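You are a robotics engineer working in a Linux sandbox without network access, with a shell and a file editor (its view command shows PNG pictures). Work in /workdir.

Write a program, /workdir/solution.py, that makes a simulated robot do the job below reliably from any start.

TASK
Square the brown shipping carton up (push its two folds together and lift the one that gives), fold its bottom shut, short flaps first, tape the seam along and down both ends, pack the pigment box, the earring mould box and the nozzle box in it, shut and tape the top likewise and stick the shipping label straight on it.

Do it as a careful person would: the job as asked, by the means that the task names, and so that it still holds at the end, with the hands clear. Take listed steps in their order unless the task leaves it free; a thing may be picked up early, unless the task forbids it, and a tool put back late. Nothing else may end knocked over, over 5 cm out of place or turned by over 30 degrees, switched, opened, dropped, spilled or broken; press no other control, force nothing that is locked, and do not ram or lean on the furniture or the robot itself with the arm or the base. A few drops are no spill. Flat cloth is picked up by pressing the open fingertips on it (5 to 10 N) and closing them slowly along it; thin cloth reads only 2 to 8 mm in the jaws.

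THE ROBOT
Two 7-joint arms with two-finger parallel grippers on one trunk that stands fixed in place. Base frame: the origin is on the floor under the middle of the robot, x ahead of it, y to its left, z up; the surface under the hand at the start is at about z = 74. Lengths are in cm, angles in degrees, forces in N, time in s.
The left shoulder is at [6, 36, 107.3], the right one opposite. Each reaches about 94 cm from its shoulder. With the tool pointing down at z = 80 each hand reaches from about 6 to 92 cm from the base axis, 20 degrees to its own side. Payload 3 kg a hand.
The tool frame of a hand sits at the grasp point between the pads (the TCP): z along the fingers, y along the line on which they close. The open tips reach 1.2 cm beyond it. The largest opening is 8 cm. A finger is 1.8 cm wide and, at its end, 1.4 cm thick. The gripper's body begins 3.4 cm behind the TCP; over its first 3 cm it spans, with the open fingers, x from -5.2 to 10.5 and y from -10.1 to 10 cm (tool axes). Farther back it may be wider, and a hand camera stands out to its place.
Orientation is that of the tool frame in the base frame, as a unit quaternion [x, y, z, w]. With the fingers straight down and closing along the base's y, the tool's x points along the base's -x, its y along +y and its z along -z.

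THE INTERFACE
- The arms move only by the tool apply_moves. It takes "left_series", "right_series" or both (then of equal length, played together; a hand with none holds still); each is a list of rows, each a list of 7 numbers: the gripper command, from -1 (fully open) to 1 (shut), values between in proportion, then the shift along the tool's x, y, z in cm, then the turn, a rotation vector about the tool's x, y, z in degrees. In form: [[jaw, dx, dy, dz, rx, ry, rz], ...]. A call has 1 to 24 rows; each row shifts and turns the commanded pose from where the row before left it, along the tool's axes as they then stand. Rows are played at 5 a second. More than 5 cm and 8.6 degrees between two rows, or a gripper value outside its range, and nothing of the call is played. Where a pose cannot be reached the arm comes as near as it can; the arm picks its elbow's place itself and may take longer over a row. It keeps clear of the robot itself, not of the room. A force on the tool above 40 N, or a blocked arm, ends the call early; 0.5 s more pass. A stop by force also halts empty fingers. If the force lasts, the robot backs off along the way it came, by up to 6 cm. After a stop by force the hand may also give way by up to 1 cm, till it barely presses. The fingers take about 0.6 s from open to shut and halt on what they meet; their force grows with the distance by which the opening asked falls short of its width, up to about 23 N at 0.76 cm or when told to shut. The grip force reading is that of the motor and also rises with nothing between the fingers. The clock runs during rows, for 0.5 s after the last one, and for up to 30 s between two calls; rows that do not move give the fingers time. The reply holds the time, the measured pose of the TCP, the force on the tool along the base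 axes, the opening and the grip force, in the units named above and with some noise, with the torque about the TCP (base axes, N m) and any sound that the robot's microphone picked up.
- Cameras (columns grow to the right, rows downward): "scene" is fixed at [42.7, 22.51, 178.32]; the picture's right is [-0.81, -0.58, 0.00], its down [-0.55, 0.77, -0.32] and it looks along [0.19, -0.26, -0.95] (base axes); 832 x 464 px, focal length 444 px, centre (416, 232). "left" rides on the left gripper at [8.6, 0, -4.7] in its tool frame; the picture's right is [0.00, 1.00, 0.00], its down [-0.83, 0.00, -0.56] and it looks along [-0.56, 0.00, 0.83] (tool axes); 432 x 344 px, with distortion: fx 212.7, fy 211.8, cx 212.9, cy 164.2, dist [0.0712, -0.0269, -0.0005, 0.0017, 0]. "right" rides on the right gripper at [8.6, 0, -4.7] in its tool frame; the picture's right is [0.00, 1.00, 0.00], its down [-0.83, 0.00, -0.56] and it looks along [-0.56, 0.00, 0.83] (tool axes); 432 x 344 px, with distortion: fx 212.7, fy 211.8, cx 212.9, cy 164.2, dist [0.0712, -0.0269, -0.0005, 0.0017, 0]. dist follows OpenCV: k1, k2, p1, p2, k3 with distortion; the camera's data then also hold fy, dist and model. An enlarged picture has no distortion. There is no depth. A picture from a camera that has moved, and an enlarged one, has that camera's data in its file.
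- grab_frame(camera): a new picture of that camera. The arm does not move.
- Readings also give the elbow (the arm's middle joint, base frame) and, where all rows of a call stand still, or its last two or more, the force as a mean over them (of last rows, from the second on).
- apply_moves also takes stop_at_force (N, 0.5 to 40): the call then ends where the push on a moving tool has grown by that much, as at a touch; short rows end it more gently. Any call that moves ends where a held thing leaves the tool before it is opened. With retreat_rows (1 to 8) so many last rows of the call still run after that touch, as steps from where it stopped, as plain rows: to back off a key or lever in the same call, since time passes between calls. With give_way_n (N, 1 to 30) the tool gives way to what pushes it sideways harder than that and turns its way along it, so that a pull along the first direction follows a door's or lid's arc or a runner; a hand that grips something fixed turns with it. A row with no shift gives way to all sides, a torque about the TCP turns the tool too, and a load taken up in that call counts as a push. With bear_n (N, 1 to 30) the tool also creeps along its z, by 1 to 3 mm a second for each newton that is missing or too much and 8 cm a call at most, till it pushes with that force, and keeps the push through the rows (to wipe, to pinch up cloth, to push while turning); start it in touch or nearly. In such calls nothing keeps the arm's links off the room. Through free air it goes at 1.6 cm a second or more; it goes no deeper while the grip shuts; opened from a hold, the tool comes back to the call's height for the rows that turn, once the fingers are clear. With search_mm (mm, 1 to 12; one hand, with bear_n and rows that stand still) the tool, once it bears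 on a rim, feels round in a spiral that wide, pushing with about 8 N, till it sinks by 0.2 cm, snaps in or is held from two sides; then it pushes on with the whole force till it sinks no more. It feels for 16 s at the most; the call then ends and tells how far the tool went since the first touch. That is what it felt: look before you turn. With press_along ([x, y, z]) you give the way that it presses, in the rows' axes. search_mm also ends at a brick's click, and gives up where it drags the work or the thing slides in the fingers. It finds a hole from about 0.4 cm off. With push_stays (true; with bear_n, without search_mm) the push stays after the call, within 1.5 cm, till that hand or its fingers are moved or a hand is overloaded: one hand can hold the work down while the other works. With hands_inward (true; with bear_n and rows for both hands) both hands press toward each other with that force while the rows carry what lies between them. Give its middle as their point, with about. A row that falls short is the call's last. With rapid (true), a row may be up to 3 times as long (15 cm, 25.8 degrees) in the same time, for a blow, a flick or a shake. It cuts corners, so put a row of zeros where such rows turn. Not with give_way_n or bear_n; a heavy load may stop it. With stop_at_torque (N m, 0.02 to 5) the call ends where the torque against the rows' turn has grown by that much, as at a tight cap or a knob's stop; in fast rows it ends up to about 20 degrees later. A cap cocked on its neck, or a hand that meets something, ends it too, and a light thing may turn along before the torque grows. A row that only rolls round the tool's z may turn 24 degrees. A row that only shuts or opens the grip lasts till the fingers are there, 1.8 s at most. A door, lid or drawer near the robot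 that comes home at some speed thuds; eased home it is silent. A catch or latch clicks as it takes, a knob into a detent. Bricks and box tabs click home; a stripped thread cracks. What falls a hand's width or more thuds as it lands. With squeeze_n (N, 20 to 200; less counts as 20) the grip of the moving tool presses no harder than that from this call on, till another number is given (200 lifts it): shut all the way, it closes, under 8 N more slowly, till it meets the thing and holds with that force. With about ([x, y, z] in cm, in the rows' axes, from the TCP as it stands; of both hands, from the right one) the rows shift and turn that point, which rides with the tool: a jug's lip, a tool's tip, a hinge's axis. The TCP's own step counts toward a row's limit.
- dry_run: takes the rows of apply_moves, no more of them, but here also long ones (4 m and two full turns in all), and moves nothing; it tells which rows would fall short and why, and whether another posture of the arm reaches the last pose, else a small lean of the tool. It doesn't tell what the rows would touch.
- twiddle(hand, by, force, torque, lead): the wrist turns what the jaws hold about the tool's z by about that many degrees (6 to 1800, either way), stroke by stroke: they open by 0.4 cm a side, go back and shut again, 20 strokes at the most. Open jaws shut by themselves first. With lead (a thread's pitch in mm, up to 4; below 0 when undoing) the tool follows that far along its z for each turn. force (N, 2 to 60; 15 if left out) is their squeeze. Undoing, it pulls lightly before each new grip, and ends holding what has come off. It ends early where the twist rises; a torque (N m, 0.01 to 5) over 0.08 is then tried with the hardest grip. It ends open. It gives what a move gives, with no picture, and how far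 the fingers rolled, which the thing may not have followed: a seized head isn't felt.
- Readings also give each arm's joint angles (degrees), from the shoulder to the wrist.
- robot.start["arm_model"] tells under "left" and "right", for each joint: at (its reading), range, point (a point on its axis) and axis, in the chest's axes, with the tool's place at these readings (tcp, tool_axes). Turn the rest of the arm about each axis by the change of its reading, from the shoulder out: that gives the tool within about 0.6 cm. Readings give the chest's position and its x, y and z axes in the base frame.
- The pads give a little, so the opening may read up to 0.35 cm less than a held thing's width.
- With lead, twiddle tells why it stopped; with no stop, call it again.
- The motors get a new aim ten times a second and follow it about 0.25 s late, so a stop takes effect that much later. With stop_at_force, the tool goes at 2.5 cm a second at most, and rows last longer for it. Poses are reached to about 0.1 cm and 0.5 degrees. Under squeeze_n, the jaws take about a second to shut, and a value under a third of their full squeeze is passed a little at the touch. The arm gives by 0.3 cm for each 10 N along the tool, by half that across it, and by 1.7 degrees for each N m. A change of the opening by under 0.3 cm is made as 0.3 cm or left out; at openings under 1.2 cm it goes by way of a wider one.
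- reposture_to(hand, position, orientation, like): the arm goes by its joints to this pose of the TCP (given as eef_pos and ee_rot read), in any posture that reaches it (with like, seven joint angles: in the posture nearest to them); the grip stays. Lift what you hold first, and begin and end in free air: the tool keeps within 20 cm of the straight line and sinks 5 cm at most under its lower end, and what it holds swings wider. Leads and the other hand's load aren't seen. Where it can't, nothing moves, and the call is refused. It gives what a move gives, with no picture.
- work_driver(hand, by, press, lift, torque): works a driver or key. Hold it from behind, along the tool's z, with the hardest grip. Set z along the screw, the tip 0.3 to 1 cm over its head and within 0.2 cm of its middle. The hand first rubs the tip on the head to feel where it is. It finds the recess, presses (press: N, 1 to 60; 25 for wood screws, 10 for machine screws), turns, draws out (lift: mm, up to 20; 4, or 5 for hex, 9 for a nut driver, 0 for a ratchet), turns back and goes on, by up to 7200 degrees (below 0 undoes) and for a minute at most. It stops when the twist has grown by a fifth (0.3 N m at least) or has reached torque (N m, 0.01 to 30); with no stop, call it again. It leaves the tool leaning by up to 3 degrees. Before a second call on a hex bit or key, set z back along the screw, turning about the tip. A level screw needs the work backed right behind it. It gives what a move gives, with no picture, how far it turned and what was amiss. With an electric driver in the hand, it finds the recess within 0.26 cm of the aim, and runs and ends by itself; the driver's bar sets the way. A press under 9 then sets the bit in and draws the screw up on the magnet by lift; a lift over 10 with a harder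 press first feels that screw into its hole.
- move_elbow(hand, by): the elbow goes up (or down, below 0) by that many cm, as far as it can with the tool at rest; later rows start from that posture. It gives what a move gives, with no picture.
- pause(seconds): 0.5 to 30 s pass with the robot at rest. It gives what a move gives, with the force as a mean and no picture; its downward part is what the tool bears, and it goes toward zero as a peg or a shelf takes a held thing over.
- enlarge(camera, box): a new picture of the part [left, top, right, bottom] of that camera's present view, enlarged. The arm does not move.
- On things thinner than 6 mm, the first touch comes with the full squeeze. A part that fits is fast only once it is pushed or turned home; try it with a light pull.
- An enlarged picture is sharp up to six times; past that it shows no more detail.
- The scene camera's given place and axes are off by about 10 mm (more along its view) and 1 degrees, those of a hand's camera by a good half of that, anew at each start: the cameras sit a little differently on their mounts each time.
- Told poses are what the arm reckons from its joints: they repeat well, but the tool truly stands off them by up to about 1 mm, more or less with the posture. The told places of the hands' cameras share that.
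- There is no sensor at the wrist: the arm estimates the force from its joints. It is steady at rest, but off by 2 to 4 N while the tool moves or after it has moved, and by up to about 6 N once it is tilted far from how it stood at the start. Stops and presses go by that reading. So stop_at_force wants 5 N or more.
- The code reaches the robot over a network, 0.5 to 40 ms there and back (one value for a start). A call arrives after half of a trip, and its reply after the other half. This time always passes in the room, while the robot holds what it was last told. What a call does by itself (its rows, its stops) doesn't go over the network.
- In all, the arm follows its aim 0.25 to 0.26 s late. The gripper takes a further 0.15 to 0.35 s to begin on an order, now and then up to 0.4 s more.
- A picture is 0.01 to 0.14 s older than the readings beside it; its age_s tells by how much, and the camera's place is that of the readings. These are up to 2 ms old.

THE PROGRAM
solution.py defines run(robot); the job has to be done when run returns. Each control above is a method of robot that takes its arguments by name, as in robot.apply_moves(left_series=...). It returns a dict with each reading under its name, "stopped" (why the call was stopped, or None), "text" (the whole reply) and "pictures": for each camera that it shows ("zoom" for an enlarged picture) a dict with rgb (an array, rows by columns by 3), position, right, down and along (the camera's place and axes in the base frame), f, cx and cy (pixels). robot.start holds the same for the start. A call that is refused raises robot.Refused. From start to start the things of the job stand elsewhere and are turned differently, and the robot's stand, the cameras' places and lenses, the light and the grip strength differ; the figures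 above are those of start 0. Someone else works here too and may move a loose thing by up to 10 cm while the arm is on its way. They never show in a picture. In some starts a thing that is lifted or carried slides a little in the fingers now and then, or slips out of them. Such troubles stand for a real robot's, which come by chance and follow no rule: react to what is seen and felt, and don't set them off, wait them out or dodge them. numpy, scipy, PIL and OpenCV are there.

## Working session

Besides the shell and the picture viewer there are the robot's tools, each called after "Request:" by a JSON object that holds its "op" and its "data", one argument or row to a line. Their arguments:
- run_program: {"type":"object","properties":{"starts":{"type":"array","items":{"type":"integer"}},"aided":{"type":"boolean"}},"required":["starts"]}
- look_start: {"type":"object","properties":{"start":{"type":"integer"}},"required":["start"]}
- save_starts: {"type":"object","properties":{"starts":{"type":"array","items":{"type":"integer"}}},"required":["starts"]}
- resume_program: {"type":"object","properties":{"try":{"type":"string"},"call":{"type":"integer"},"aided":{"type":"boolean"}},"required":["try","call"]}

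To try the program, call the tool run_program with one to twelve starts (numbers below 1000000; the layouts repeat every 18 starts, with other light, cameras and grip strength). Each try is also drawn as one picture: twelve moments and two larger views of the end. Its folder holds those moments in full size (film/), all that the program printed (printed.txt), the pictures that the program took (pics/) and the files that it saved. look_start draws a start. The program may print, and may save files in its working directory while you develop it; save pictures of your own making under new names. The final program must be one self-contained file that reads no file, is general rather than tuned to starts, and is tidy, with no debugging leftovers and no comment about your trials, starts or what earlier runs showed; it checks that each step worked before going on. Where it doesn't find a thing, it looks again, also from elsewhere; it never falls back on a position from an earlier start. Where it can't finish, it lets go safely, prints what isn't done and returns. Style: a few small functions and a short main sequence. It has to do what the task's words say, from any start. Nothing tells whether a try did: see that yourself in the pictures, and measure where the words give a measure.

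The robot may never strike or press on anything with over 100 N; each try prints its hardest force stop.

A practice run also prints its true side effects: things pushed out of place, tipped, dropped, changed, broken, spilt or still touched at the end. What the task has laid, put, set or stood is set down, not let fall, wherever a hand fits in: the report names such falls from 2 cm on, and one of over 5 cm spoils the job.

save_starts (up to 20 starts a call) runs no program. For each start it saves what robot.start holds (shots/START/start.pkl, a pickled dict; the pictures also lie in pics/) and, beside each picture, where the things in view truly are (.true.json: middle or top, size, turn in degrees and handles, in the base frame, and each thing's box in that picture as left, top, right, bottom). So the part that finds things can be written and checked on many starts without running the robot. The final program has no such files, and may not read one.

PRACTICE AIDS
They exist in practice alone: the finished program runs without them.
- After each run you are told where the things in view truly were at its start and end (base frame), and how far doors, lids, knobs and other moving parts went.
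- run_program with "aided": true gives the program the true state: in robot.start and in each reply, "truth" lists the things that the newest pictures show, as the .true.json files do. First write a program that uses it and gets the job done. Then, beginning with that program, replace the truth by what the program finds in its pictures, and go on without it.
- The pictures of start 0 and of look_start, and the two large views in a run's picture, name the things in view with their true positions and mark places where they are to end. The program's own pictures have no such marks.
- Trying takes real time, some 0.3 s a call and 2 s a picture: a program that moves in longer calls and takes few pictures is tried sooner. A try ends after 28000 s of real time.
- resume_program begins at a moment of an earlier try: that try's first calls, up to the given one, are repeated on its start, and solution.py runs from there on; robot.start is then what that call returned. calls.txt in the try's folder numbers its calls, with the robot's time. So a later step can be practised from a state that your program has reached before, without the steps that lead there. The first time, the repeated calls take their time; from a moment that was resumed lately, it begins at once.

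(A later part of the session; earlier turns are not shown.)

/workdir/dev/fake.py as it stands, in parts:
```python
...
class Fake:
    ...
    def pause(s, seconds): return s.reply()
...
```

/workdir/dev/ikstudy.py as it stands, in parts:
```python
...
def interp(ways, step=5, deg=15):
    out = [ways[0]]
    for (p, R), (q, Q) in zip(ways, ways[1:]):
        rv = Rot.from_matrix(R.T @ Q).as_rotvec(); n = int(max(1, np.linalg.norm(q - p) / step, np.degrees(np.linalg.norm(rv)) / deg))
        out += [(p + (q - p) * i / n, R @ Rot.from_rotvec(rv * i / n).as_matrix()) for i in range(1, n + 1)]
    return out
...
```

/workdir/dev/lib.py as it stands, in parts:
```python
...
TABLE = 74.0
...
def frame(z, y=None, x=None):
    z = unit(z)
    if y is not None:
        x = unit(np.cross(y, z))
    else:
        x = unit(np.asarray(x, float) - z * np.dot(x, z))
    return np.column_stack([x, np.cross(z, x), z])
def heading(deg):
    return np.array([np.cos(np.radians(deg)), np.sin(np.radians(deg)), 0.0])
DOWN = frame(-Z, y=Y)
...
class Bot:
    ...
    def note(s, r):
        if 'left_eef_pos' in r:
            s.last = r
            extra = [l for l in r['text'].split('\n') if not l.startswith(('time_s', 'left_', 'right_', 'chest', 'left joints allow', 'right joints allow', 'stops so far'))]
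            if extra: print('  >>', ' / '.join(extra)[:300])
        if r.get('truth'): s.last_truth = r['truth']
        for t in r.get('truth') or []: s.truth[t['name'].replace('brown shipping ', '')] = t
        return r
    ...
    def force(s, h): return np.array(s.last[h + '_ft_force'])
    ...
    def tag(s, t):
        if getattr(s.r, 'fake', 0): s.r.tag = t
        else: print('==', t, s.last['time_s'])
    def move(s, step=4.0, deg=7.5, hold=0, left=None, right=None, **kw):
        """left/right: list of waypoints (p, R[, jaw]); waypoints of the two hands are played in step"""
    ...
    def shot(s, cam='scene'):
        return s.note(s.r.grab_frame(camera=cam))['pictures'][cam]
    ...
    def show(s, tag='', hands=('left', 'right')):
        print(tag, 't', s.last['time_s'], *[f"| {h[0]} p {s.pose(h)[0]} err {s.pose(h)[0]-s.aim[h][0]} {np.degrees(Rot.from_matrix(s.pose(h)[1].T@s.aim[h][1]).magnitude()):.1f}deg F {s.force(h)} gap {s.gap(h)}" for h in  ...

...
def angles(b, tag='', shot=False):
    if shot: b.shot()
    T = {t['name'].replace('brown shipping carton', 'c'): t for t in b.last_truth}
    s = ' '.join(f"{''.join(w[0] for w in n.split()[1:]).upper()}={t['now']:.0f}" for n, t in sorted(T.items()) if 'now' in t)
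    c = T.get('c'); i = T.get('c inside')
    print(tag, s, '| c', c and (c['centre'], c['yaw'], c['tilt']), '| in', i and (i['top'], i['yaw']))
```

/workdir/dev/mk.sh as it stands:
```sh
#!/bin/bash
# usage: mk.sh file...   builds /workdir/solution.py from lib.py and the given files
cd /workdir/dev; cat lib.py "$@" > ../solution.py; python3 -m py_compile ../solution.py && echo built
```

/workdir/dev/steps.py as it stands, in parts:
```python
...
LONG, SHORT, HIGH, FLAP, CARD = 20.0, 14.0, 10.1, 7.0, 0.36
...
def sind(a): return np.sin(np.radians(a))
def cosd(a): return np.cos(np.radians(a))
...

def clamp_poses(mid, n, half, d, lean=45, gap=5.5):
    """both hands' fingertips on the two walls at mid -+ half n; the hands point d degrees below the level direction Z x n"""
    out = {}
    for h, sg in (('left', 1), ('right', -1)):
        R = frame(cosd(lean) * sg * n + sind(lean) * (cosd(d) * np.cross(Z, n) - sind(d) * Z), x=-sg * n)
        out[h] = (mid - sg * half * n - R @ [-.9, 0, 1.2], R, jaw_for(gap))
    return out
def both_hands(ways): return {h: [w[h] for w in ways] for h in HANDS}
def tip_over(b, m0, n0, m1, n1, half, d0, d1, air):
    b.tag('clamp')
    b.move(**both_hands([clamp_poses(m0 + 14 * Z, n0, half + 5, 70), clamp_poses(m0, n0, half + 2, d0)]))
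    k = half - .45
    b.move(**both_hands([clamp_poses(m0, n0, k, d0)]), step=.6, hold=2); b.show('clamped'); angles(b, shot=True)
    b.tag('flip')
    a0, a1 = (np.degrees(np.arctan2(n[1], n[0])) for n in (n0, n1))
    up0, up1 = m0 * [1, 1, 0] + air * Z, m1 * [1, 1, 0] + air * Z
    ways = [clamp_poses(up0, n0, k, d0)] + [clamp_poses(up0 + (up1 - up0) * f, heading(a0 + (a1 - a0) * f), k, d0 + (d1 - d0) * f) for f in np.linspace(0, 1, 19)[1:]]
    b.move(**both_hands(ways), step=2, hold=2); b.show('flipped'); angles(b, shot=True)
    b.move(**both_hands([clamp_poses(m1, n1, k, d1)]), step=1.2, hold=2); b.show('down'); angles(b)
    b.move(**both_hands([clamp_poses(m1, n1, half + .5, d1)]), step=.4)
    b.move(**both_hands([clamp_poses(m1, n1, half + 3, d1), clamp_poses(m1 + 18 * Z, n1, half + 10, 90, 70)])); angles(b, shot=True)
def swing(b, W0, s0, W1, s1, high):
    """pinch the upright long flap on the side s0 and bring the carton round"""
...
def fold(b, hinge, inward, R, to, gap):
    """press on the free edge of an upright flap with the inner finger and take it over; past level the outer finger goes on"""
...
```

Request:
{"op": "resume_program", "data": {
  "try": "026_start0",
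  "call": 22,
  "aided": true
}}

```text
start 0: the program ran to its end; ended at 61 s after 18 calls; force stops 0; side effects: po carton left top is still touched; po carton back top is still touched; po carton right top is still touched; picture: runs/027_start0/film.png
truly, at the start (base frame, cm): brown shipping carton middle [59.3, -1.7, 74.2], turned -77.0 degrees; pigment box middle [82.2, -18.5, 75.7], turned 136.0 degrees; brown shipping carton inside top [55.0, -2.7, 81.3], turned -77.0 degrees; earring mould box middle [79.6, -34.5, 75.5], turned -104.0 degrees; nozzle box middle [77.2, 0.9, 75.4], turned -175.0 degrees; shipping label middle [67.2, 40.7, 81.5], turned -118.0 degrees; brown shipping carton back bottom flap middle [54.0, -17.3, 75.1], turned to 0.0 degrees (shut 90.0, open 0.0); brown shipping carton back wall middle [62.4, -15.4, 75.1], turned to 178.0 degrees (shut 90.0, open 0.0); brown shipping carton back top flap middle [70.8, -13.5, 75.1], turned to 0.0 degrees (shut 90.0, open 0.0); red tape gun middle [63.8, 21.2, 76.9], turned 4.0 degrees; brown shipping carton front bottom flap middle [50.9, -3.6, 74.2], turned to 0.0 degrees (shut 90.0, open 0.0); brown shipping carton left bottom flap middle [50.6, -0.6, 74.8], turned to 0.0 degrees (shut 90.0, open 0.0); brown shipping carton left wall middle [58.7, 1.2, 74.8], turned to 2.0 degrees (shut 90.0, open 0.0); brown shipping carton left top flap middle [66.7, 3.0, 74.8], turned to 0.0 degrees (shut 90.0, open 0.0); brown shipping carton front top flap middle [67.8, 0.2, 74.2], turned to 0.0 degrees (shut 90.0, open 0.0); label feeder middle [70.3, 39.0, 77.7], turned -118.0 degrees
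truly, at the end (base frame, cm): brown shipping carton middle [57.5, -13.9, 74.2], turned -78.0 degrees; pigment box middle [82.2, -18.5, 75.7], turned 136.0 degrees; earring mould box middle [79.6, -34.5, 75.5], turned -104.0 degrees; nozzle box middle [77.2, 0.9, 75.4], turned -175.0 degrees; shipping label middle [67.2, 40.7, 81.5], turned -118.0 degrees; brown shipping carton left top flap middle [63.5, -2.5, 81.4], turned to 0.1 degrees (shut 90.0, open 0.0); brown shipping carton right top flap middle [67.8, -22.5, 81.3], turned to -0.4 degrees (shut 90.0, open 0.0); brown shipping carton left wall middle [55.5, -4.2, 81.4], turned to 87.1 degrees (shut 90.0, open 0.0); brown shipping carton right wall middle [59.7, -24.2, 81.4], turned to 87.1 degrees (shut 90.0, open 0.0); brown shipping carton back top flap middle [66.1, -12.7, 88.5], turned to 0.5 degrees (shut 90.0, open 0.0); brown shipping carton back wall middle [57.7, -14.5, 88.5], turned to 92.9 degrees (shut 90.0, open 0.0); brown shipping carton left bottom flap middle [47.4, -6.0, 81.4], turned to 0.0 degrees (shut 90.0, open 0.0); brown shipping carton right bottom flap middle [51.7, -25.9, 81.3], turned to -0.0 degrees (shut 90.0, open 0.0); brown shipping carton back bottom flap middle [49.2, -16.3, 88.5], turned to 0.2 degrees (shut 90.0, open 0.0); brown shipping carton front top flap middle [66.0, -12.1, 74.2], turned to 1.1 degrees (shut 90.0, open 0.0); brown shipping carton front bottom flap middle [49.1, -15.7, 74.3], turned to 1.2 degrees (shut 90.0, open 0.0)
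truly, parts that move: brown shipping carton back bottom flap turns from 90 (shut) to 0 (open) degrees: 0 at the start, 0 to 0.2 on the way, 0.2 at the end; brown shipping carton back wall turns from 90 (shut) to 0 (open) degrees: 178 at the start, 45 to 178 on the way, 92.9 at the end; brown shipping carton back top flap turns from 90 (shut) to 0 (open) degrees: 0 at the start, 0 to 0.5 on the way, 0.5 at the end; brown shipping carton front bottom flap turns from 90 (shut) to 0 (open) degrees: 0 at the start, 0 to 1.2 on the way, 1.2 at the end; brown shipping carton left bottom flap turns from 90 (shut) to 0 (open) degrees: 0 at the start, 0 to 0 on the way, 0 at the end; brown shipping carton left wall turns from 90 (shut) to 0 (open) degrees: 2 at the start, 2 to 135 on the way, 87.1 at the end; brown shipping carton left top flap turns from 90 (shut) to 0 (open) degrees: 0 at the start, 0 to 0.1 on the way, 0.1 at the end; brown shipping carton front top flap turns from 90 (shut) to 0 (open) degrees: 0 at the start, 0 to 1.7 on the way, 1.1 at the end
0)
2 t 48.9 | l p [59.44 -1.87 85.12] err [ 0.13  0.55 -0.03] 0.8deg F [ 1.1  8.1 -2.3] gap 5.51 | r p [ 64.57 -25.05  85.23] err [ 0.13 -0.42  0.08] 0.5deg F [ 2.  -7.   1.4] gap 5.47
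 BBF=0 BTF=0 BW=90 FBF=0 FTF=0 LBF=0 LTF=0 LW=90 RBF=-0 RTF=-0 | c ([62.1, -13.4, 74.2], -76.0, 0) | in ([57.8, -14.4, 81.3], -76.0)
4 t 50.1 | l p [59.43 -1.94 87.1 ] err [ 0.12  0.48 -0.05] 0.7deg F [-0.5  9.7  0.2] gap 5.51 | r p [ 64.5  -25.06  87.19] err [ 0.06 -0.43  0.04] 0.5deg F [ 3.2 -6.4  3.2] gap 5.47
 BBF=0 BTF=0 BW=91 FBF=0 FTF=0 LBF=0 LTF=0 LW=89 RBF=-0 RTF=-0 | c ([62.0, -13.4, 74.2], -77.0, 0) | in ([57.7, -14.4, 81.3], -77.0)
8 t 51.4 | l p [59.41 -1.94 91.06] err [ 0.1   0.48 -0.09] 0.7deg F [-2.8  7.1 -2.1] gap 5.51 | r p [ 64.53 -24.97  91.14] err [ 0.09 -0.34 -0.01] 0.5deg F [ 1.8 -7.2  1.9] gap 5.47
 BBF=0 BTF=0 BW=91 FBF=0 FTF=0 LBF=0 LTF=0 LW=89 RBF=-0 RTF=-0 | c ([62.0, -13.4, 74.5], -77.0, 0) | in ([57.6, -14.3, 81.7], -77.0)
55 t 53.0 | l p [59.5  -1.96 91.1 ] err [ 0.16  0.45 -0.07] 0.6deg F [ 0.   8.8 -1. ] gap 5.51 | r p [ 64.56 -24.97  91.2 ] err [ 0.09 -0.35  0.03] 0.9deg F [ 1.9 -8.3  3. ] gap 5.47
 BBF=0 BTF=0 BW=91 FBF=0 FTF=1 LBF=0 LTF=0 LW=89 RBF=-0 | c ([60.7, -13.6, 74.8], -77.0, 4) | in ([56.8, -14.5, 82.3], -77.0)
70 t 54.7 | l p [59.5  -1.94 91.1 ] err [ 0.11  0.46 -0.1 ] 0.7deg F [-0.9  8.4 -0.4] gap 5.51 | r p [ 64.58 -24.99  91.3 ] err [ 0.07 -0.38  0.1 ] 0.5deg F [ 3.2 -6.9  2.3] gap 5.47
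 BBF=0 BTF=0 BW=91 FBF=0 FTF=1 LBF=0 LTF=0 LW=89 RBF=-0 | c ([59.4, -13.8, 75.6], -77.0, 7) | in ([56.0, -14.6, 83.2], -77.0)
90 t 56.8 | l p [59.55 -1.93 91.18] err [ 0.09  0.46 -0.03] 0.4deg F [-0.2  8.2 -0.5] gap 5.51 | r p [ 64.63 -24.97  91.28] err [ 0.04 -0.38  0.07] 0.6deg F [ 2.8 -6.5  2.6] gap 5.47
 BBF=0 BTF=0 BW=92 FBF=0 FTF=2 LBF=0 LTF=0 LW=88 RBF=-0 | c ([57.7, -14.0, 76.7], -77.0, 13) | in ([55.0, -14.6, 84.7], -77.0)
110 t 59.0 | l p [59.56 -2.34 91.18] err [ 0.03  0.03 -0.02] 0.2deg F [ 0.7 -0.8  0.6] gap 5.51 | r p [ 64.59 -24.53  91.23] err [-0.07  0.05  0.03] 0.2deg F [ 0.5 -1.   2.8] gap 5.47
 BBF=0 BTF=0 BW=93 FBF=1 FTF=1 LBF=0 LTF=0 LW=87 RBF=-0 RTF=0 | c ([57.8, -13.9, 74.2], -78.0, 0) | in ([53.5, -14.8, 81.3], -78.0)
135 t 61.3 | l p [59.66 -2.32 91.31] err [0.06 0.03 0.16] 0.4deg F [3.6 1.7 3.7] gap 5.45 | r p [ 64.7  -24.5   91.47] err [-0.03  0.06  0.32] 0.6deg F [0.5 0.6 8.1] gap 5.42
 BBF=0 BTF=0 BW=93 FBF=1 FTF=1 LBF=0 LTF=0 LW=87 RBF=-0 RTF=-0 | c ([57.5, -13.9, 74.2], -78.0, 0) | in ([53.2, -14.8, 81.3], -78.0)
```

```bash
cd /workdir; cat > dev/e11.py <<'EOF'
def run(robot):
    b = Bot(robot); T = b.truth
    c = np.array([59.3, -1.7, 74.0]); u = heading(-77); v = np.cross(Z, u)
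    m0 = c + 12.1 * u + 8 * Z
    for lean, gap, k in [(45, 5.5, .45), (45, 0, .45), (45, 5.5, 1.0), (30, 5.5, .45), (15, 5.5, .45), (5, 5.5, .45), (0, 5.5, .45)]:
        P = lambda dz, half: clamp_poses(m0 + dz * Z, u, half, 45, lean, gap)
        b.move(**both_hands([P(0, 11.5)]), step=2); b.move(**both_hands([P(0, 10.36 - k)]), step=.6, hold=2); b.show((lean, gap, k))
        b.move(**both_hands([P(2, 10.36 - k)]), step=.5, hold=2); b.show('   up'); angles(b, shot=True)
        b.note(robot.pause(seconds=3)); angles(b, shot=True)
        b.move(**both_hands([P(0, 10.36 - k), P(0, 11.5)]), step=1)
EOF
cd dev; ./mk.sh steps.py e11.py
```

```text
built
```

Request:
{"op": "resume_program", "data": {
  "try": "026_start0",
  "call": 20,
  "aided": true
}}

```text
start 0: the program crashed; ended at 101 s after 42 calls; force stops 1, the hardest at 48 N; side effects: none; picture: runs/028_start0/film.png
truly, at the start (base frame, cm): brown shipping carton middle [59.3, -1.7, 74.2], turned -77.0 degrees; pigment box middle [82.2, -18.5, 75.7], turned 136.0 degrees; brown shipping carton inside top [55.0, -2.7, 81.3], turned -77.0 degrees; earring mould box middle [79.6, -34.5, 75.5], turned -104.0 degrees; nozzle box middle [77.2, 0.9, 75.4], turned -175.0 degrees; shipping label middle [67.2, 40.7, 81.5], turned -118.0 degrees; brown shipping carton back bottom flap middle [54.0, -17.3, 75.1], turned to 0.0 degrees (shut 90.0, open 0.0); brown shipping carton back wall middle [62.4, -15.4, 75.1], turned to 178.0 degrees (shut 90.0, open 0.0); brown shipping carton back top flap middle [70.8, -13.5, 75.1], turned to 0.0 degrees (shut 90.0, open 0.0); red tape gun middle [63.8, 21.2, 76.9], turned 4.0 degrees; brown shipping carton front bottom flap middle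 [50.9, -3.6, 74.2], turned to 0.0 degrees (shut 90.0, open 0.0); brown shipping carton left bottom flap middle [50.6, -0.6, 74.8], turned to 0.0 degrees (shut 90.0, open 0.0); brown shipping carton left wall middle [58.7, 1.2, 74.8], turned to 2.0 degrees (shut 90.0, open 0.0); brown shipping carton left top flap middle [66.7, 3.0, 74.8], turned to 0.0 degrees (shut 90.0, open 0.0); brown shipping carton front top flap middle [67.8, 0.2, 74.2], turned to 0.0 degrees (shut 90.0, open 0.0); label feeder middle [70.3, 39.0, 77.7], turned -118.0 degrees
truly, at the end (base frame, cm): brown shipping carton middle [62.2, -13.4, 74.2], turned -77.0 degrees; pigment box middle [82.2, -18.5, 75.7], turned 136.0 degrees; earring mould box middle [79.6, -34.5, 75.5], turned -104.0 degrees; nozzle box middle [77.2, 0.9, 75.4], turned -175.0 degrees; shipping label middle [67.2, 40.7, 81.5], turned -118.0 degrees; brown shipping carton left wall middle [59.9, -3.5, 81.4], turned to 89.5 degrees (shut 90.0, open 0.0); brown shipping carton right wall middle [64.6, -23.3, 81.4], turned to 89.5 degrees (shut 90.0, open 0.0); brown shipping carton left top flap middle [67.9, -1.6, 81.4], turned to 0.0 degrees (shut 90.0, open 0.0); brown shipping carton right top flap middle [72.6, -21.4, 81.3], turned to -0.0 degrees (shut 90.0, open 0.0); brown shipping carton right bottom flap middle [56.5, -25.2, 81.3], turned to -0.0 degrees (shut 90.0, open 0.0); brown shipping carton left bottom flap middle [51.9, -5.4, 81.4], turned to 0.0 degrees (shut 90.0, open 0.0); brown shipping carton back wall middle [62.2, -13.5, 88.5], turned to 90.5 degrees (shut 90.0, open 0.0); brown shipping carton back top flap middle [70.6, -11.5, 88.5], turned to 0.0 degrees (shut 90.0, open 0.0); brown shipping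 carton back bottom flap middle [53.8, -15.4, 88.5], turned to 0.0 degrees (shut 90.0, open 0.0); brown shipping carton front top flap middle [70.6, -11.4, 74.2], turned to 0.2 degrees (shut 90.0, open 0.0); brown shipping carton front bottom flap middle [53.8, -15.3, 74.2], turned to 0.2 degrees (shut 90.0, open 0.0)
truly, parts that move: brown shipping carton back bottom flap turns from 90 (shut) to 0 (open) degrees: 0 at the start, 0 to 0 on the way, 0 at the end; brown shipping carton back wall turns from 90 (shut) to 0 (open) degrees: 178 at the start, 45 to 178 on the way, 90.5 at the end; brown shipping carton back top flap turns from 90 (shut) to 0 (open) degrees: 0 at the start, 0 to 0 on the way, 0 at the end; brown shipping carton front bottom flap turns from 90 (shut) to 0 (open) degrees: 0 at the start, 0 to 0.2 on the way, 0.2 at the end; brown shipping carton left bottom flap turns from 90 (shut) to 0 (open) degrees: 0 at the start, 0 to 0 on the way, 0 at the end; brown shipping carton left wall turns from 90 (shut) to 0 (open) degrees: 2 at the start, 2 to 135 on the way, 89.5 at the end; brown shipping carton left top flap turns from 90 (shut) to 0 (open) degrees: 0 at the start, 0 to 0 on the way, 0 at the end; brown shipping carton front top flap turns from 90 (shut) to 0 (open) degrees: 0 at the start, 0 to 0.2 on the way, 0.2 at the end
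up t 96.0 | l p [60.06 -1.96 83.25] err [ 0.01  0.51 -0.19] 0.1deg F [ 0.7  9.9 -1. ] gap 5.53 | r p [ 65.17 -24.75  83.32] err [ 0.09 -0.49 -0.12] 0.2deg F [ 2.7 -8.4  3.6] gap 5.51
 BBF=0 BTF=0 BW=90 FBF=0 FTF=0 LBF=0 LTF=0 LW=90 RBF=-0 RTF=-0 | c ([62.1, -13.5, 75.7], -77.0, 0) | in ([57.8, -14.4, 82.9], -77.0)
 BBF=0 BTF=0 BW=90 FBF=0 FTF=0 LBF=0 LTF=0 LW=90 RBF=-0 RTF=-0 | c ([62.1, -13.5, 75.7], -77.0, 0) | in ([57.8, -14.5, 83.0], -77.0)
solution.py:7: RuntimeWarning: invalid value encountered in divide
  v = np.asarray(v, float); return v / np.linalg.norm(v)
  r = _umath_linalg.det(a, signature=signature)
Traceback (most recent call last):
  File "solution.py", line 208, in run
    b.move(**both_hands([P(0, 11.5)]), step=2); b.move(**both_hands([P(0, 10.36 - k)]), step=.6, hold=2); b.show((lean, gap, k))
    ~~~~~~^^^^^^^^^^^^^^^^^^^^^^^^^^^^^^^^^^^^
  File "solution.py", line 87, in move
    n = max(1, *(int(np.ceil(max(np.linalg.norm(tgt[h][0] - cur[h][0]) / step, sweep(*ends[h]) / deg) - 1e-6)) for h in ways))
  File "solution.py", line 87, in <genexpr>
    n = max(1, *(int(np.ceil(max(np.linalg.norm(tgt[h][0] - cur[h][0]) / step, sweep(*ends[h]) / deg) - 1e-6)) for h in ways))
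                                                                               ~~~~~^^^^^^^^^^
  File "solution.py", line 30, in sweep
    Rs = Rot.from_matrix([orient(a) for a in np.linspace(a0, a1, 9)]); return 8 * np.degrees((Rs[:-1].inv() * Rs[1:]).magnitude().max())
  File "scipy/spatial/transform/_rotation.pyx", line 1159, in scipy.spatial.transform._rotation.Rotation.from_matrix
numpy.linalg.LinAlgError: SVD did not converge
```

```bash
cd /workdir; cat runs/028_start0/printed.txt | cut -c1-200
```

```text
(45, 5.5, 0.45) t 47.0 | l p [59.25 -1.99 82.16] err [-0.06  0.43  0.01] 0.4deg F [ 0.1  9.2 -0.5] gap 5.51 | r p [ 64.48 -25.15  82.21] err [ 0.04 -0.52  0.06] 0.7deg F [ 2.  -7.2  2.8] gap 5.47
   up t 48.7 | l p [59.31 -1.95 84.14] err [-0.    0.47 -0.01] 0.4deg F [-1.8  8.5 -3.5] gap 5.51 | r p [ 64.52 -25.11  84.22] err [ 0.08 -0.48  0.07] 0.7deg F [ 3.9 -8.2  3.1] gap 5.47
 BBF=0 BTF=0 BW=92 FBF=0 FTF=0 LBF=0 LTF=0 LW=88 RBF=-0 | c ([62.1, -13.3, 74.3], -76.0, 0) | in ([57.7, -14.3, 81.4], -76.0)
 BBF=0 BTF=0 BW=92 FBF=0 FTF=0 LBF=0 LTF=0 LW=88 RBF=-0 RTF=-0 | c ([62.1, -13.3, 74.2], -76.0, 0) | in ([57.7, -14.3, 81.4], -76.0)
(45, 0, 0.45) t 56.6 | l p [59.25 -1.99 82.17] err [-0.06  0.43  0.02] 0.4deg F [ 0.  10.3 -0.8] gap 0.0 | r p [ 64.51 -25.15  82.16] err [ 0.07 -0.52  0.01] 0.6deg F [ 4.2 -6.9  2.9] gap 0.0
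   up t 58.3 | l p [59.28 -1.96 84.1 ] err [-0.03  0.46 -0.05] 0.4deg F [-1.5  8.5 -0.9] gap 0.0 | r p [ 64.52 -25.12  84.21] err [ 0.08 -0.49  0.06] 0.6deg F [ 1.2 -6.8  1.5] gap 0.0
 BBF=0 BTF=0 BW=92 FBF=0 FTF=0 LBF=0 LTF=0 LW=88 RBF=-0 RTF=-0 | c ([62.0, -13.3, 74.2], -77.0, 0) | in ([57.7, -14.3, 81.4], -77.0)
 BBF=0 BTF=0 BW=92 FBF=0 FTF=0 LBF=0 LTF=0 LW=88 RBF=-0 RTF=-0 | c ([62.0, -13.3, 74.3], -77.0, 0) | in ([57.7, -14.3, 81.4], -77.0)
(45, 5.5, 1.0) t 66.2 | l p [59.42 -1.99 82.1 ] err [-0.02  0.97 -0.05] 0.7deg F [-0.9 17.7 -2.3] gap 5.53 | r p [ 64.5  -25.13  82.15] err [ 0.18 -1.04  0.  ] 0.9deg F [  3.5 -16.    1.7] gap 5.51
   up t 68.0 | l p [59.34 -2.04 84.08] err [-0.1   0.92 -0.07] 0.7deg F [-2.9 17.5 -1.9] gap 5.53 | r p [ 64.45 -25.19  84.2 ] err [ 0.13 -1.1   0.05] 1.0deg F [  4.4 -15.7   0.8] gap 5.51
 BBF=0 BTF=0 BW=91 FBF=0 FTF=0 LBF=0 LTF=0 LW=89 RBF=-0 RTF=-0 | c ([62.0, -13.6, 74.3], -77.0, 1) | in ([57.6, -14.5, 81.5], -77.0)
 BBF=0 BTF=0 BW=91 FBF=0 FTF=0 LBF=0 LTF=0 LW=89 RBF=-0 RTF=-0 | c ([62.0, -13.6, 74.3], -77.0, 1) | in ([57.6, -14.5, 81.5], -77.0)
(30, 5.5, 0.45) t 75.9 | l p [59.52 -1.87 81.81] err [-0.06  0.48 -0.06] 0.4deg F [-1.2  8.2 -1.6] gap 5.53 | r p [ 64.75 -25.06  81.83] err [ 0.04 -0.49 -0.04] 0.4deg F [ 2.  -9.2  4.1] gap 5.51
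   up t 77.7 | l p [59.54 -1.85 83.82] err [-0.04  0.5  -0.05] 0.4deg F [ 0.   7.5 -0.6] gap 5.53 | r p [ 64.78 -25.05  83.92] err [ 0.07 -0.48  0.05] 0.3deg F [ 1.5 -6.3  1.6] gap 5.51
 BBF=0 BTF=0 BW=91 FBF=0 FTF=0 LBF=0 LTF=0 LW=89 RBF=-0 RTF=-0 | c ([62.1, -13.4, 74.2], -76.0, 0) | in ([57.7, -14.4, 81.3], -76.0)
 BBF=0 BTF=0 BW=91 FBF=0 FTF=0 LBF=0 LTF=0 LW=89 RBF=-0 RTF=-0 | c ([62.1, -13.4, 74.2], -76.0, 0) | in ([57.7, -14.4, 81.3], -76.0)
(15, 5.5, 0.45) t 85.2 | l p [59.75 -1.97 81.61] err [-0.11  0.42  0.01] 0.3deg F [0.1 9.3 2.1] gap 5.53 | r p [ 64.97 -24.95  81.58] err [ 0.02 -0.54 -0.02] 0.2deg F [ 2.4 -9.5  5. ] gap 5.51
   up t 86.9 | l p [59.7  -1.95 83.45] err [-0.16  0.44 -0.15] 0.4deg F [ 0.4  9.4 -2. ] gap 5.53 | r p [ 64.94 -24.93  83.57] err [-0.01 -0.52 -0.03] 0.2deg F [ 2.  -9.   2.4] gap 5.51
 BBF=0 BTF=0 BW=91 FBF=0 FTF=0 LBF=0 LTF=0 LW=89 RBF=-0 RTF=-0 | c ([62.1, -13.4, 76.1], -77.0, 0) | in ([57.8, -14.4, 83.3], -77.0)
 BBF=0 BTF=0 BW=91 FBF=0 FTF=0 LBF=0 LTF=0 LW=89 RBF=-0 RTF=-0 | c ([62.1, -13.4, 76.1], -77.0, 0) | in ([57.8, -14.4, 83.3], -77.0)
  >> stopped in row 2 (left hand): the force on the tool passed its limit at 48 N (the readings are from after the stop); the commanded pose is now the measured one
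(5, 5.5, 0.45) t 94.2 | l p [60.   -1.98 81.84] err [-0.05  0.49  0.4 ] 2.4deg F [-4.   8.4 12.5] gap 5.51 | r p [ 65.22 -24.84  81.84] err [ 0.14 -0.58  0.4 ] 2.2deg F [-2.1 -8.7 15.3] gap 5.51
   up t 96.0 | l p [60.06 -1.96 83.25] err [ 0.01  0.51 -0.19] 0.1deg F [ 0.7  9.9 -1. ] gap 5.53 | r p [ 65.17 -24.75  83.32] err [ 0.09 -0.49 -0.12] 0.2deg F [ 2.7 -8.4  3.6] gap 5.51
 BBF=0 BTF=0 BW=90 FBF=0 FTF=0 LBF=0 LTF=0 LW=90 RBF=-0 RTF=-0 | c ([62.1, -13.5, 75.7], -77.0, 0) | in ([57.8, -14.4, 82.9], -77.0)
 BBF=0 BTF=0 BW=90 FBF=0 FTF=0 LBF=0 LTF=0 LW=90 RBF=-0 RTF=-0 | c ([62.1, -13.5, 75.7], -77.0, 0) | in ([57.8, -14.5, 83.0], -77.0)
solution.py:7: RuntimeWarning: invalid value encountered in divide
  v = np.asarray(v, float); return v / np.linalg.norm(v)
numpy/linalg/_linalg.py:2431: RuntimeWarning: invalid value encountered in det
  r = _umath_linalg.det(a, signature=signature)
Traceback (most recent call last):
  File "solution.py", line 208, in run
    b.move(**both_hands([P(0, 11.5)]), step=2); b.move(**both_hands([P(0, 10.36 - k)]), step=.6, hold=2); b.show((lean, gap, k))
    ~~~~~~^^^^^^^^^^^^^^^^^^^^^^^^^^^^^^^^^^^^
  File "solution.py", line 87, in move
    n = max(1, *(int(np.ceil(max(np.linalg.norm(tgt[h][0] - cur[h][0]) / step, sweep(*ends[h]) / deg) - 1e-6)) for h in ways))
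  File "solution.py", line 87, in <genexpr>
    n = max(1, *(int(np.ceil(max(np.linalg.norm(tgt[h][0] - cur[h][0]) / step, sweep(*ends[h]) / deg) - 1e-6)) for h in ways))
                                                                               ~~~~~^^^^^^^^^^
  File "solution.py", line 30, in sweep
    Rs = Rot.from_matrix([orient(a) for a in np.linspace(a0, a1, 9)]); return 8 * np.degrees((Rs[:-1].inv() * Rs[1:]).magnitude().max())
  File "scipy/spatial/transform/_rotation.pyx", line 1159, in scipy.spatial.transform._rotation.Rotation.from_matrix
numpy.linalg.LinAlgError: SVD did not converge
```

```bash
cd /workdir
cat > dev/e11.py <<'EOF'
def run(robot):
    b = Bot(robot); T = b.truth
    c = np.array([59.3, -1.7, 74.0]); u = heading(-77); v = np.cross(Z, u)
    W = c + 9 * u; t = heading(50); s = np.cross(t, Z)
    tip_over(b, c + 12.1 * u + 9.5 * Z, u, W + 2.14 * X + 12.05 * Z, -Y, 10.36, 55, 145, TABLE + 17)
    b.tag('park'); b.move(left=([40, 32, 110], DOWN))
    swing(b, W, X, W, s, 24.1)
    b.tag('short')
    rim = W + 17.1 * Z
    fold(b, rim + 10 * t, -t, frame(-Z, x=-s), 130, 1.5)
EOF
cd dev; sed -i 's/def clamp_poses(mid, n, half, d, lean=45, gap=5.5)/def clamp_poses(mid, n, half, d, lean=14, gap=5.5)/; s/clamp_poses(m0 + 14 \* Z, n0, half + 5, 70), /clamp_poses(m0 + 14 * Z, n0, half + 5, 80, 50), clamp_poses(m0 + 4 * Z, n0, half + 2, d0), /' steps.py; ./mk.sh steps.py e11.py
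```

```text
built
```

Request:
{"op": "resume_program", "data": {
  "try": "026_start0",
  "call": 19,
  "aided": true
}}

```text
start 0: the program ran to its end; ended at 84 s after 23 calls; force stops 0; side effects: none; picture: runs/029_start0/film.png
truly, at the start (base frame, cm): brown shipping carton middle [59.3, -1.7, 74.2], turned -77.0 degrees; pigment box middle [82.2, -18.5, 75.7], turned 136.0 degrees; brown shipping carton inside top [55.0, -2.7, 81.3], turned -77.0 degrees; earring mould box middle [79.6, -34.5, 75.5], turned -104.0 degrees; nozzle box middle [77.2, 0.9, 75.4], turned -175.0 degrees; shipping label middle [67.2, 40.7, 81.5], turned -118.0 degrees; brown shipping carton back bottom flap middle [54.0, -17.3, 75.1], turned to 0.0 degrees (shut 90.0, open 0.0); brown shipping carton back wall middle [62.4, -15.4, 75.1], turned to 178.0 degrees (shut 90.0, open 0.0); brown shipping carton back top flap middle [70.8, -13.5, 75.1], turned to 0.0 degrees (shut 90.0, open 0.0); red tape gun middle [63.8, 21.2, 76.9], turned 4.0 degrees; brown shipping carton front bottom flap middle [50.9, -3.6, 74.2], turned to 0.0 degrees (shut 90.0, open 0.0); brown shipping carton left bottom flap middle [50.6, -0.6, 74.8], turned to 0.0 degrees (shut 90.0, open 0.0); brown shipping carton left wall middle [58.7, 1.2, 74.8], turned to 2.0 degrees (shut 90.0, open 0.0); brown shipping carton left top flap middle [66.7, 3.0, 74.8], turned to 0.0 degrees (shut 90.0, open 0.0); brown shipping carton front top flap middle [67.8, 0.2, 74.2], turned to 0.0 degrees (shut 90.0, open 0.0); label feeder middle [70.3, 39.0, 77.7], turned -118.0 degrees
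truly, at the end (base frame, cm): brown shipping carton middle [56.4, -5.7, 86.1], turned -130.0 degrees; pigment box middle [82.2, -18.5, 75.7], turned 136.0 degrees; brown shipping carton inside top [61.9, -10.4, 90.6], turned -130.0 degrees; earring mould box middle [79.6, -34.5, 75.5], turned -104.0 degrees; nozzle box middle [77.2, 0.9, 75.4], turned -175.0 degrees; shipping label middle [67.2, 40.7, 81.5], turned -118.0 degrees; brown shipping carton left bottom flap middle [66.3, -5.0, 92.8], turned to 56.8 degrees (shut 90.0, open 0.0); brown shipping carton front bottom flap middle [56.4, -5.7, 94.8], turned to 0.3 degrees (shut 90.0, open 0.0); brown shipping carton back bottom flap middle [67.0, -15.4, 94.8], turned to 0.2 degrees (shut 90.0, open 0.0); brown shipping carton left wall middle [68.3, -2.8, 86.1], turned to 87.6 degrees (shut 90.0, open 0.0); brown shipping carton right bottom flap middle [55.1, -18.4, 94.4], turned to -0.0 degrees (shut 90.0, open 0.0); brown shipping carton back wall middle [67.0, -15.4, 86.1], turned to 92.4 degrees (shut 90.0, open 0.0); brown shipping carton right wall middle [55.1, -18.4, 86.1], turned to 87.6 degrees (shut 90.0, open 0.0); brown shipping carton left top flap middle [68.3, -2.8, 77.9], turned to -0.0 degrees (shut 90.0, open 0.0); brown shipping carton front top flap middle [56.4, -5.7, 77.5], turned to -0.1 degrees (shut 90.0, open 0.0); brown shipping carton back top flap middle [66.9, -15.4, 77.5], turned to 1.1 degrees (shut 90.0, open 0.0)
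truly, parts that move: brown shipping carton back bottom flap turns from 90 (shut) to 0 (open) degrees: 0 at the start, 0 to 0.2 on the way, 0.2 at the end; brown shipping carton back wall turns from 90 (shut) to 0 (open) degrees: 178 at the start, 45 to 178 on the way, 92.4 at the end; brown shipping carton back top flap turns from 90 (shut) to 0 (open) degrees: 0 at the start, 0 to 1.5 on the way, 1.1 at the end; brown shipping carton front bottom flap turns from 90 (shut) to 0 (open) degrees: 0 at the start, 0 to 0.3 on the way, 0.3 at the end; brown shipping carton left bottom flap turns from 90 (shut) to 0 (open) degrees: 0 at the start, 0 to 110 on the way, 56.8 at the end; brown shipping carton left wall turns from 90 (shut) to 0 (open) degrees: 2 at the start, 2 to 135 on the way, 87.6 at the end; brown shipping carton left top flap turns from 90 (shut) to 0 (open) degrees: 0 at the start, 0 to 0 on the way, -0 at the end; brown shipping carton front top flap turns from 90 (shut) to 0 (open) degrees: 0 at the start, -0.5 to 0.4 on the way, -0.1 at the end
 0.13 -0.5   0.04] 0.4deg F [ 3.8 -8.3  6.4] gap 5.49
 BBF=0 BTF=0 BW=90 FBF=0 FTF=0 LBF=0 LTF=0 LW=90 RBF=-0 RTF=-0 | c ([62.1, -13.5, 74.2], -77.0, 0) | in ([57.8, -14.5, 81.3], -77.0)
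flipped t 51.0 | l p [63.24  1.18 90.67] err [0.25 0.36 0.  ] 0.3deg F [ 1.1  9.6 -0.1] gap 5.51 | r p [ 63.07 -22.22  90.57] err [ 0.08 -0.46 -0.1 ] 0.3deg F [ 1.7 -9.1  3.5] gap 5.47
 BBF=0 BTF=0 BW=91 FTF=0 LBF=0 LTF=0 LW=89 RBF=-0 RTF=-0 RW=89 | c ([54.3, -10.2, 90.9], -91.0, 90) | in ([61.5, -10.3, 95.4], -91.0)
down t 53.0 | l p [63.16  1.22 85.77] err [0.17 0.4  0.05] 0.4deg F [ 1.9 11.5  1.2] gap 5.51 | r p [ 63.09 -22.2   85.88] err [ 0.1  -0.44  0.16] 0.4deg F [-0.6 -9.9 10.1] gap 5.44
 BBF=0 BTF=0 BW=90 FTF=0 LBF=0 LTF=0 LW=90 RBF=-0 RTF=-0 RW=90 | c ([54.3, -10.3, 86.2], -90.0, 90) | in ([61.5, -10.4, 90.6], -90.0)
 BBF=0 BW=91 FBF=0 LBF=0 LTF=0 LW=89 RBF=-0 RTF=-0 RW=89 | c ([54.2, -10.3, 86.1], -90.0, 90) | in ([61.4, -10.3, 90.6], -90.0)
pinched t 64.0 | r p [ 68.48 -10.44  96.44] err [-0.02  0.03 -0.06] 0.2deg F [ 1.5 -0.7 -0.7] gap 0.34
 BBF=0 BTF=0 BW=91 FBF=0 LBF=0 LTF=0 LW=89 RBF=-0 RTF=-0 RW=89 | c ([54.1, -10.3, 86.1], -90.0, 90) | in ([61.3, -10.3, 90.6], -90.0)
 BBF=0 BTF=0 BW=91 FBF=0 LBF=0 LTF=0 LW=89 RBF=-0 RTF=-0 RW=89 | c ([55.9, -5.7, 86.1], -130.0, 90) | in ([61.4, -10.3, 90.6], -130.0)
 BBF=0 BTF=0 BW=91 FBF=0 LBF=0 LTF=0 LW=89 RBF=-0 RTF=-0 RW=89 | c ([56.0, -5.7, 86.1], -130.0, 90) | in ([61.5, -10.3, 90.6], -130.0)
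edge t 75.1 | r p [68.95 -1.42 99.16] err [0.03 0.   0.06] 0.2deg F [-0.9  0.1  4.5] gap 1.55
 BBF=0 BTF=0 BW=91 FBF=0 FTF=0 LBF=-0 LTF=0 LW=89 RBF=-0 RW=89 | c ([56.0, -5.7, 86.1], -130.0, 90) | in ([61.5, -10.3, 90.6], -130.0)
30 t 76.6 | r p [66.77 -3.92 98.73] err [0.01 0.07 0.31] 0.2deg F [1.5 2.7 6.6] gap 1.51
 BBF=0 BTF=0 BW=92 FBF=0 FTF=0 LBF=19 LTF=0 LW=88 RBF=-0 RW=88 | c ([55.4, -6.4, 86.1], -130.0, 90) | in ([60.9, -11.1, 90.6], -130.0)
90 t 78.7 | r p [64.46 -6.83 92.74] err [ 0.02 -0.08  0.08] 0.3deg F [-1.1 -0.2  4.1] gap 1.57
 BBF=0 BTF=2 BW=92 FBF=0 FTF=-0 LBF=86 LTF=-0 LW=88 RBF=-0 RW=88 | c ([56.4, -5.7, 86.1], -130.0, 90) | in ([61.8, -10.3, 90.6], -130.0)
130 t 81.0 | r p [64.76 -6.45 91.07] err [ 0.02 -0.06  0.42] 0.3deg F [-2.1 -3.1  9.9] gap 1.48
 BBF=0 BTF=1 BW=92 FBF=0 FTF=-0 LBF=110 LTF=-0 LW=88 RBF=-0 RW=88 | c ([56.5, -5.5, 86.3], -130.0, 90) | in ([62.1, -10.0, 90.8], -130.0)
 BBF=0 BTF=1 BW=92 FBF=0 FTF=-0 LBF=57 LTF=-0 LW=88 | c ([56.4, -5.7, 86.1], -130.0, 90) | in ([61.9, -10.4, 90.6], -130.0)
```

```bash
cd /workdir; cat runs/029_start0/printed.txt | cut -c1-200 | head -24
```

```text
clamped t 45.6 | l p [59.85 -2.06 83.08] err [0.04 0.35 0.06] 0.4deg F [0.2 7.  2.4] gap 5.51 | r p [ 65.02 -24.92  83.06] err [ 0.13 -0.5   0.04] 0.4deg F [ 3.8 -8.3  6.4] gap 5.49
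 BBF=0 BTF=0 BW=90 FBF=0 FTF=0 LBF=0 LTF=0 LW=90 RBF=-0 RTF=-0 | c ([62.1, -13.5, 74.2], -77.0, 0) | in ([57.8, -14.5, 81.3], -77.0)
flipped t 51.0 | l p [63.24  1.18 90.67] err [0.25 0.36 0.  ] 0.3deg F [ 1.1  9.6 -0.1] gap 5.51 | r p [ 63.07 -22.22  90.57] err [ 0.08 -0.46 -0.1 ] 0.3deg F [ 1.7 -9.1  3.5] gap 5.47
 BBF=0 BTF=0 BW=91 FTF=0 LBF=0 LTF=0 LW=89 RBF=-0 RTF=-0 RW=89 | c ([54.3, -10.2, 90.9], -91.0, 90) | in ([61.5, -10.3, 95.4], -91.0)
down t 53.0 | l p [63.16  1.22 85.77] err [0.17 0.4  0.05] 0.4deg F [ 1.9 11.5  1.2] gap 5.51 | r p [ 63.09 -22.2   85.88] err [ 0.1  -0.44  0.16] 0.4deg F [-0.6 -9.9 10.1] gap 5.44
 BBF=0 BTF=0 BW=90 FTF=0 LBF=0 LTF=0 LW=90 RBF=-0 RTF=-0 RW=90 | c ([54.3, -10.3, 86.2], -90.0, 90) | in ([61.5, -10.4, 90.6], -90.0)
 BBF=0 BW=91 FBF=0 LBF=0 LTF=0 LW=89 RBF=-0 RTF=-0 RW=89 | c ([54.2, -10.3, 86.1], -90.0, 90) | in ([61.4, -10.3, 90.6], -90.0)
pinched t 64.0 | r p [ 68.48 -10.44  96.44] err [-0.02  0.03 -0.06] 0.2deg F [ 1.5 -0.7 -0.7] gap 0.34
 BBF=0 BTF=0 BW=91 FBF=0 LBF=0 LTF=0 LW=89 RBF=-0 RTF=-0 RW=89 | c ([54.1, -10.3, 86.1], -90.0, 90) | in ([61.3, -10.3, 90.6], -90.0)
 BBF=0 BTF=0 BW=91 FBF=0 LBF=0 LTF=0 LW=89 RBF=-0 RTF=-0 RW=89 | c ([55.9, -5.7, 86.1], -130.0, 90) | in ([61.4, -10.3, 90.6], -130.0)
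 BBF=0 BTF=0 BW=91 FBF=0 LBF=0 LTF=0 LW=89 RBF=-0 RTF=-0 RW=89 | c ([56.0, -5.7, 86.1], -130.0, 90) | in ([61.5, -10.3, 90.6], -130.0)
edge t 75.1 | r p [68.95 -1.42 99.16] err [0.03 0.   0.06] 0.2deg F [-0.9  0.1  4.5] gap 1.55
 BBF=0 BTF=0 BW=91 FBF=0 FTF=0 LBF=-0 LTF=0 LW=89 RBF=-0 RW=89 | c ([56.0, -5.7, 86.1], -130.0, 90) | in ([61.5, -10.3, 90.6], -130.0)
30 t 76.6 | r p [66.77 -3.92 98.73] err [0.01 0.07 0.31] 0.2deg F [1.5 2.7 6.6] gap 1.51
 BBF=0 BTF=0 BW=92 FBF=0 FTF=0 LBF=19 LTF=0 LW=88 RBF=-0 RW=88 | c ([55.4, -6.4, 86.1], -130.0, 90) | in ([60.9, -11.1, 90.6], -130.0)
90 t 78.7 | r p [64.46 -6.83 92.74] err [ 0.02 -0.08  0.08] 0.3deg F [-1.1 -0.2  4.1] gap 1.57
 BBF=0 BTF=2 BW=92 FBF=0 FTF=-0 LBF=86 LTF=-0 LW=88 RBF=-0 RW=88 | c ([56.4, -5.7, 86.1], -130.0, 90) | in ([61.8, -10.3, 90.6], -130.0)
130 t 81.0 | r p [64.76 -6.45 91.07] err [ 0.02 -0.06  0.42] 0.3deg F [-2.1 -3.1  9.9] gap 1.48
 BBF=0 BTF=1 BW=92 FBF=0 FTF=-0 LBF=110 LTF=-0 LW=88 RBF=-0 RW=88 | c ([56.5, -5.5, 86.3], -130.0, 90) | in ([62.1, -10.0, 90.8], -130.0)
 BBF=0 BTF=1 BW=92 FBF=0 FTF=-0 LBF=57 LTF=-0 LW=88 | c ([56.4, -5.7, 86.1], -130.0, 90) | in ([61.9, -10.4, 90.6], -130.0)
```

```bash
cd /workdir
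tail -9 runs/029_start0/calls.txt; cat > dev/e11.py <<'EOF'
def carton_true(b):
    b.shot(); T = b.truth
    c = np.array(T['carton']['centre']); i = np.array(T['carton inside']['top'])
    t = heading(T['carton']['yaw']); t *= np.sign(t @ heading(50)); W = i * [1, 1, 0] + TABLE * Z
    return W, t, np.cross(t, Z)
def drag(b, hinge, inward, R, to=90, hold=0):
    def at(a, dz=0):
        return hinge + (FLAP * sind(a) - CARD / 2 * cosd(a) - 1.0 * sind(a) ** 4) * inward + (FLAP * cosd(a) + CARD / 2 * sind(a) * (1 + sind(a) ** 2) + dz + 1.2) * Z, R, 1
    b.move(right=[at(0, 5), at(0, .8)]); b.move(right=at(0, -.25), step=.4, hold=2); b.show('edge', ['right']); angles(b)
    for As in ([4, 8, 12], [16, 20, 24], [30, 36, 42], range(50, to + 1, 10)):
        b.move(right=[at(a, np.interp(a, [10, 60], [-.3, -.1])) for a in As], step=1.3, hold=2); b.show(As[-1], ['right']); angles(b)
    if hold: b.note(b.r.pause(seconds=hold)); b.show('held', ['right'])
    b.move(right=[at(a, .3) for a in range(to, 29, -10)] + [at(30, 4)], step=2); angles(b, shot=True)
def run(robot):
    b = Bot(robot); T = b.truth
    W, t, s = carton_true(b); rim = W + 17.1 * Z; R = frame(-Z, x=-s)
    drag(b, rim - 10.18 * t, t, R, hold=4)
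    W, t, s = carton_true(b); rim = W + 17.1 * Z; R = frame(-Z, x=-s)
    b.move(right=(rim + 12 * Z, R, -1))
    for h in (4, 2, 0, -1, -2, -3, -3.8):
        b.move(right=(rim + (h + 1.2) * Z, R, -1), step=1, hold=2); b.show(h, ['right']); angles(b)
        if b.force('right')[2] > 25: break
    b.shot('right'); b.note(robot.pause(seconds=8)); b.show('held', ['right'])
    b.move(right=(rim + 12 * Z, R, -1), step=2); angles(b, shot=True)
EOF
cd dev; ./mk.sh steps.py e11.py
```

```text
34 70.2 s apply_moves
35 70.2 s grab_frame
36 73.5 s apply_moves
37 75.1 s apply_moves
38 76.6 s apply_moves
39 78.7 s apply_moves
40 81.0 s apply_moves
41 84.2 s apply_moves
42 84.2 s grab_frame
built
```

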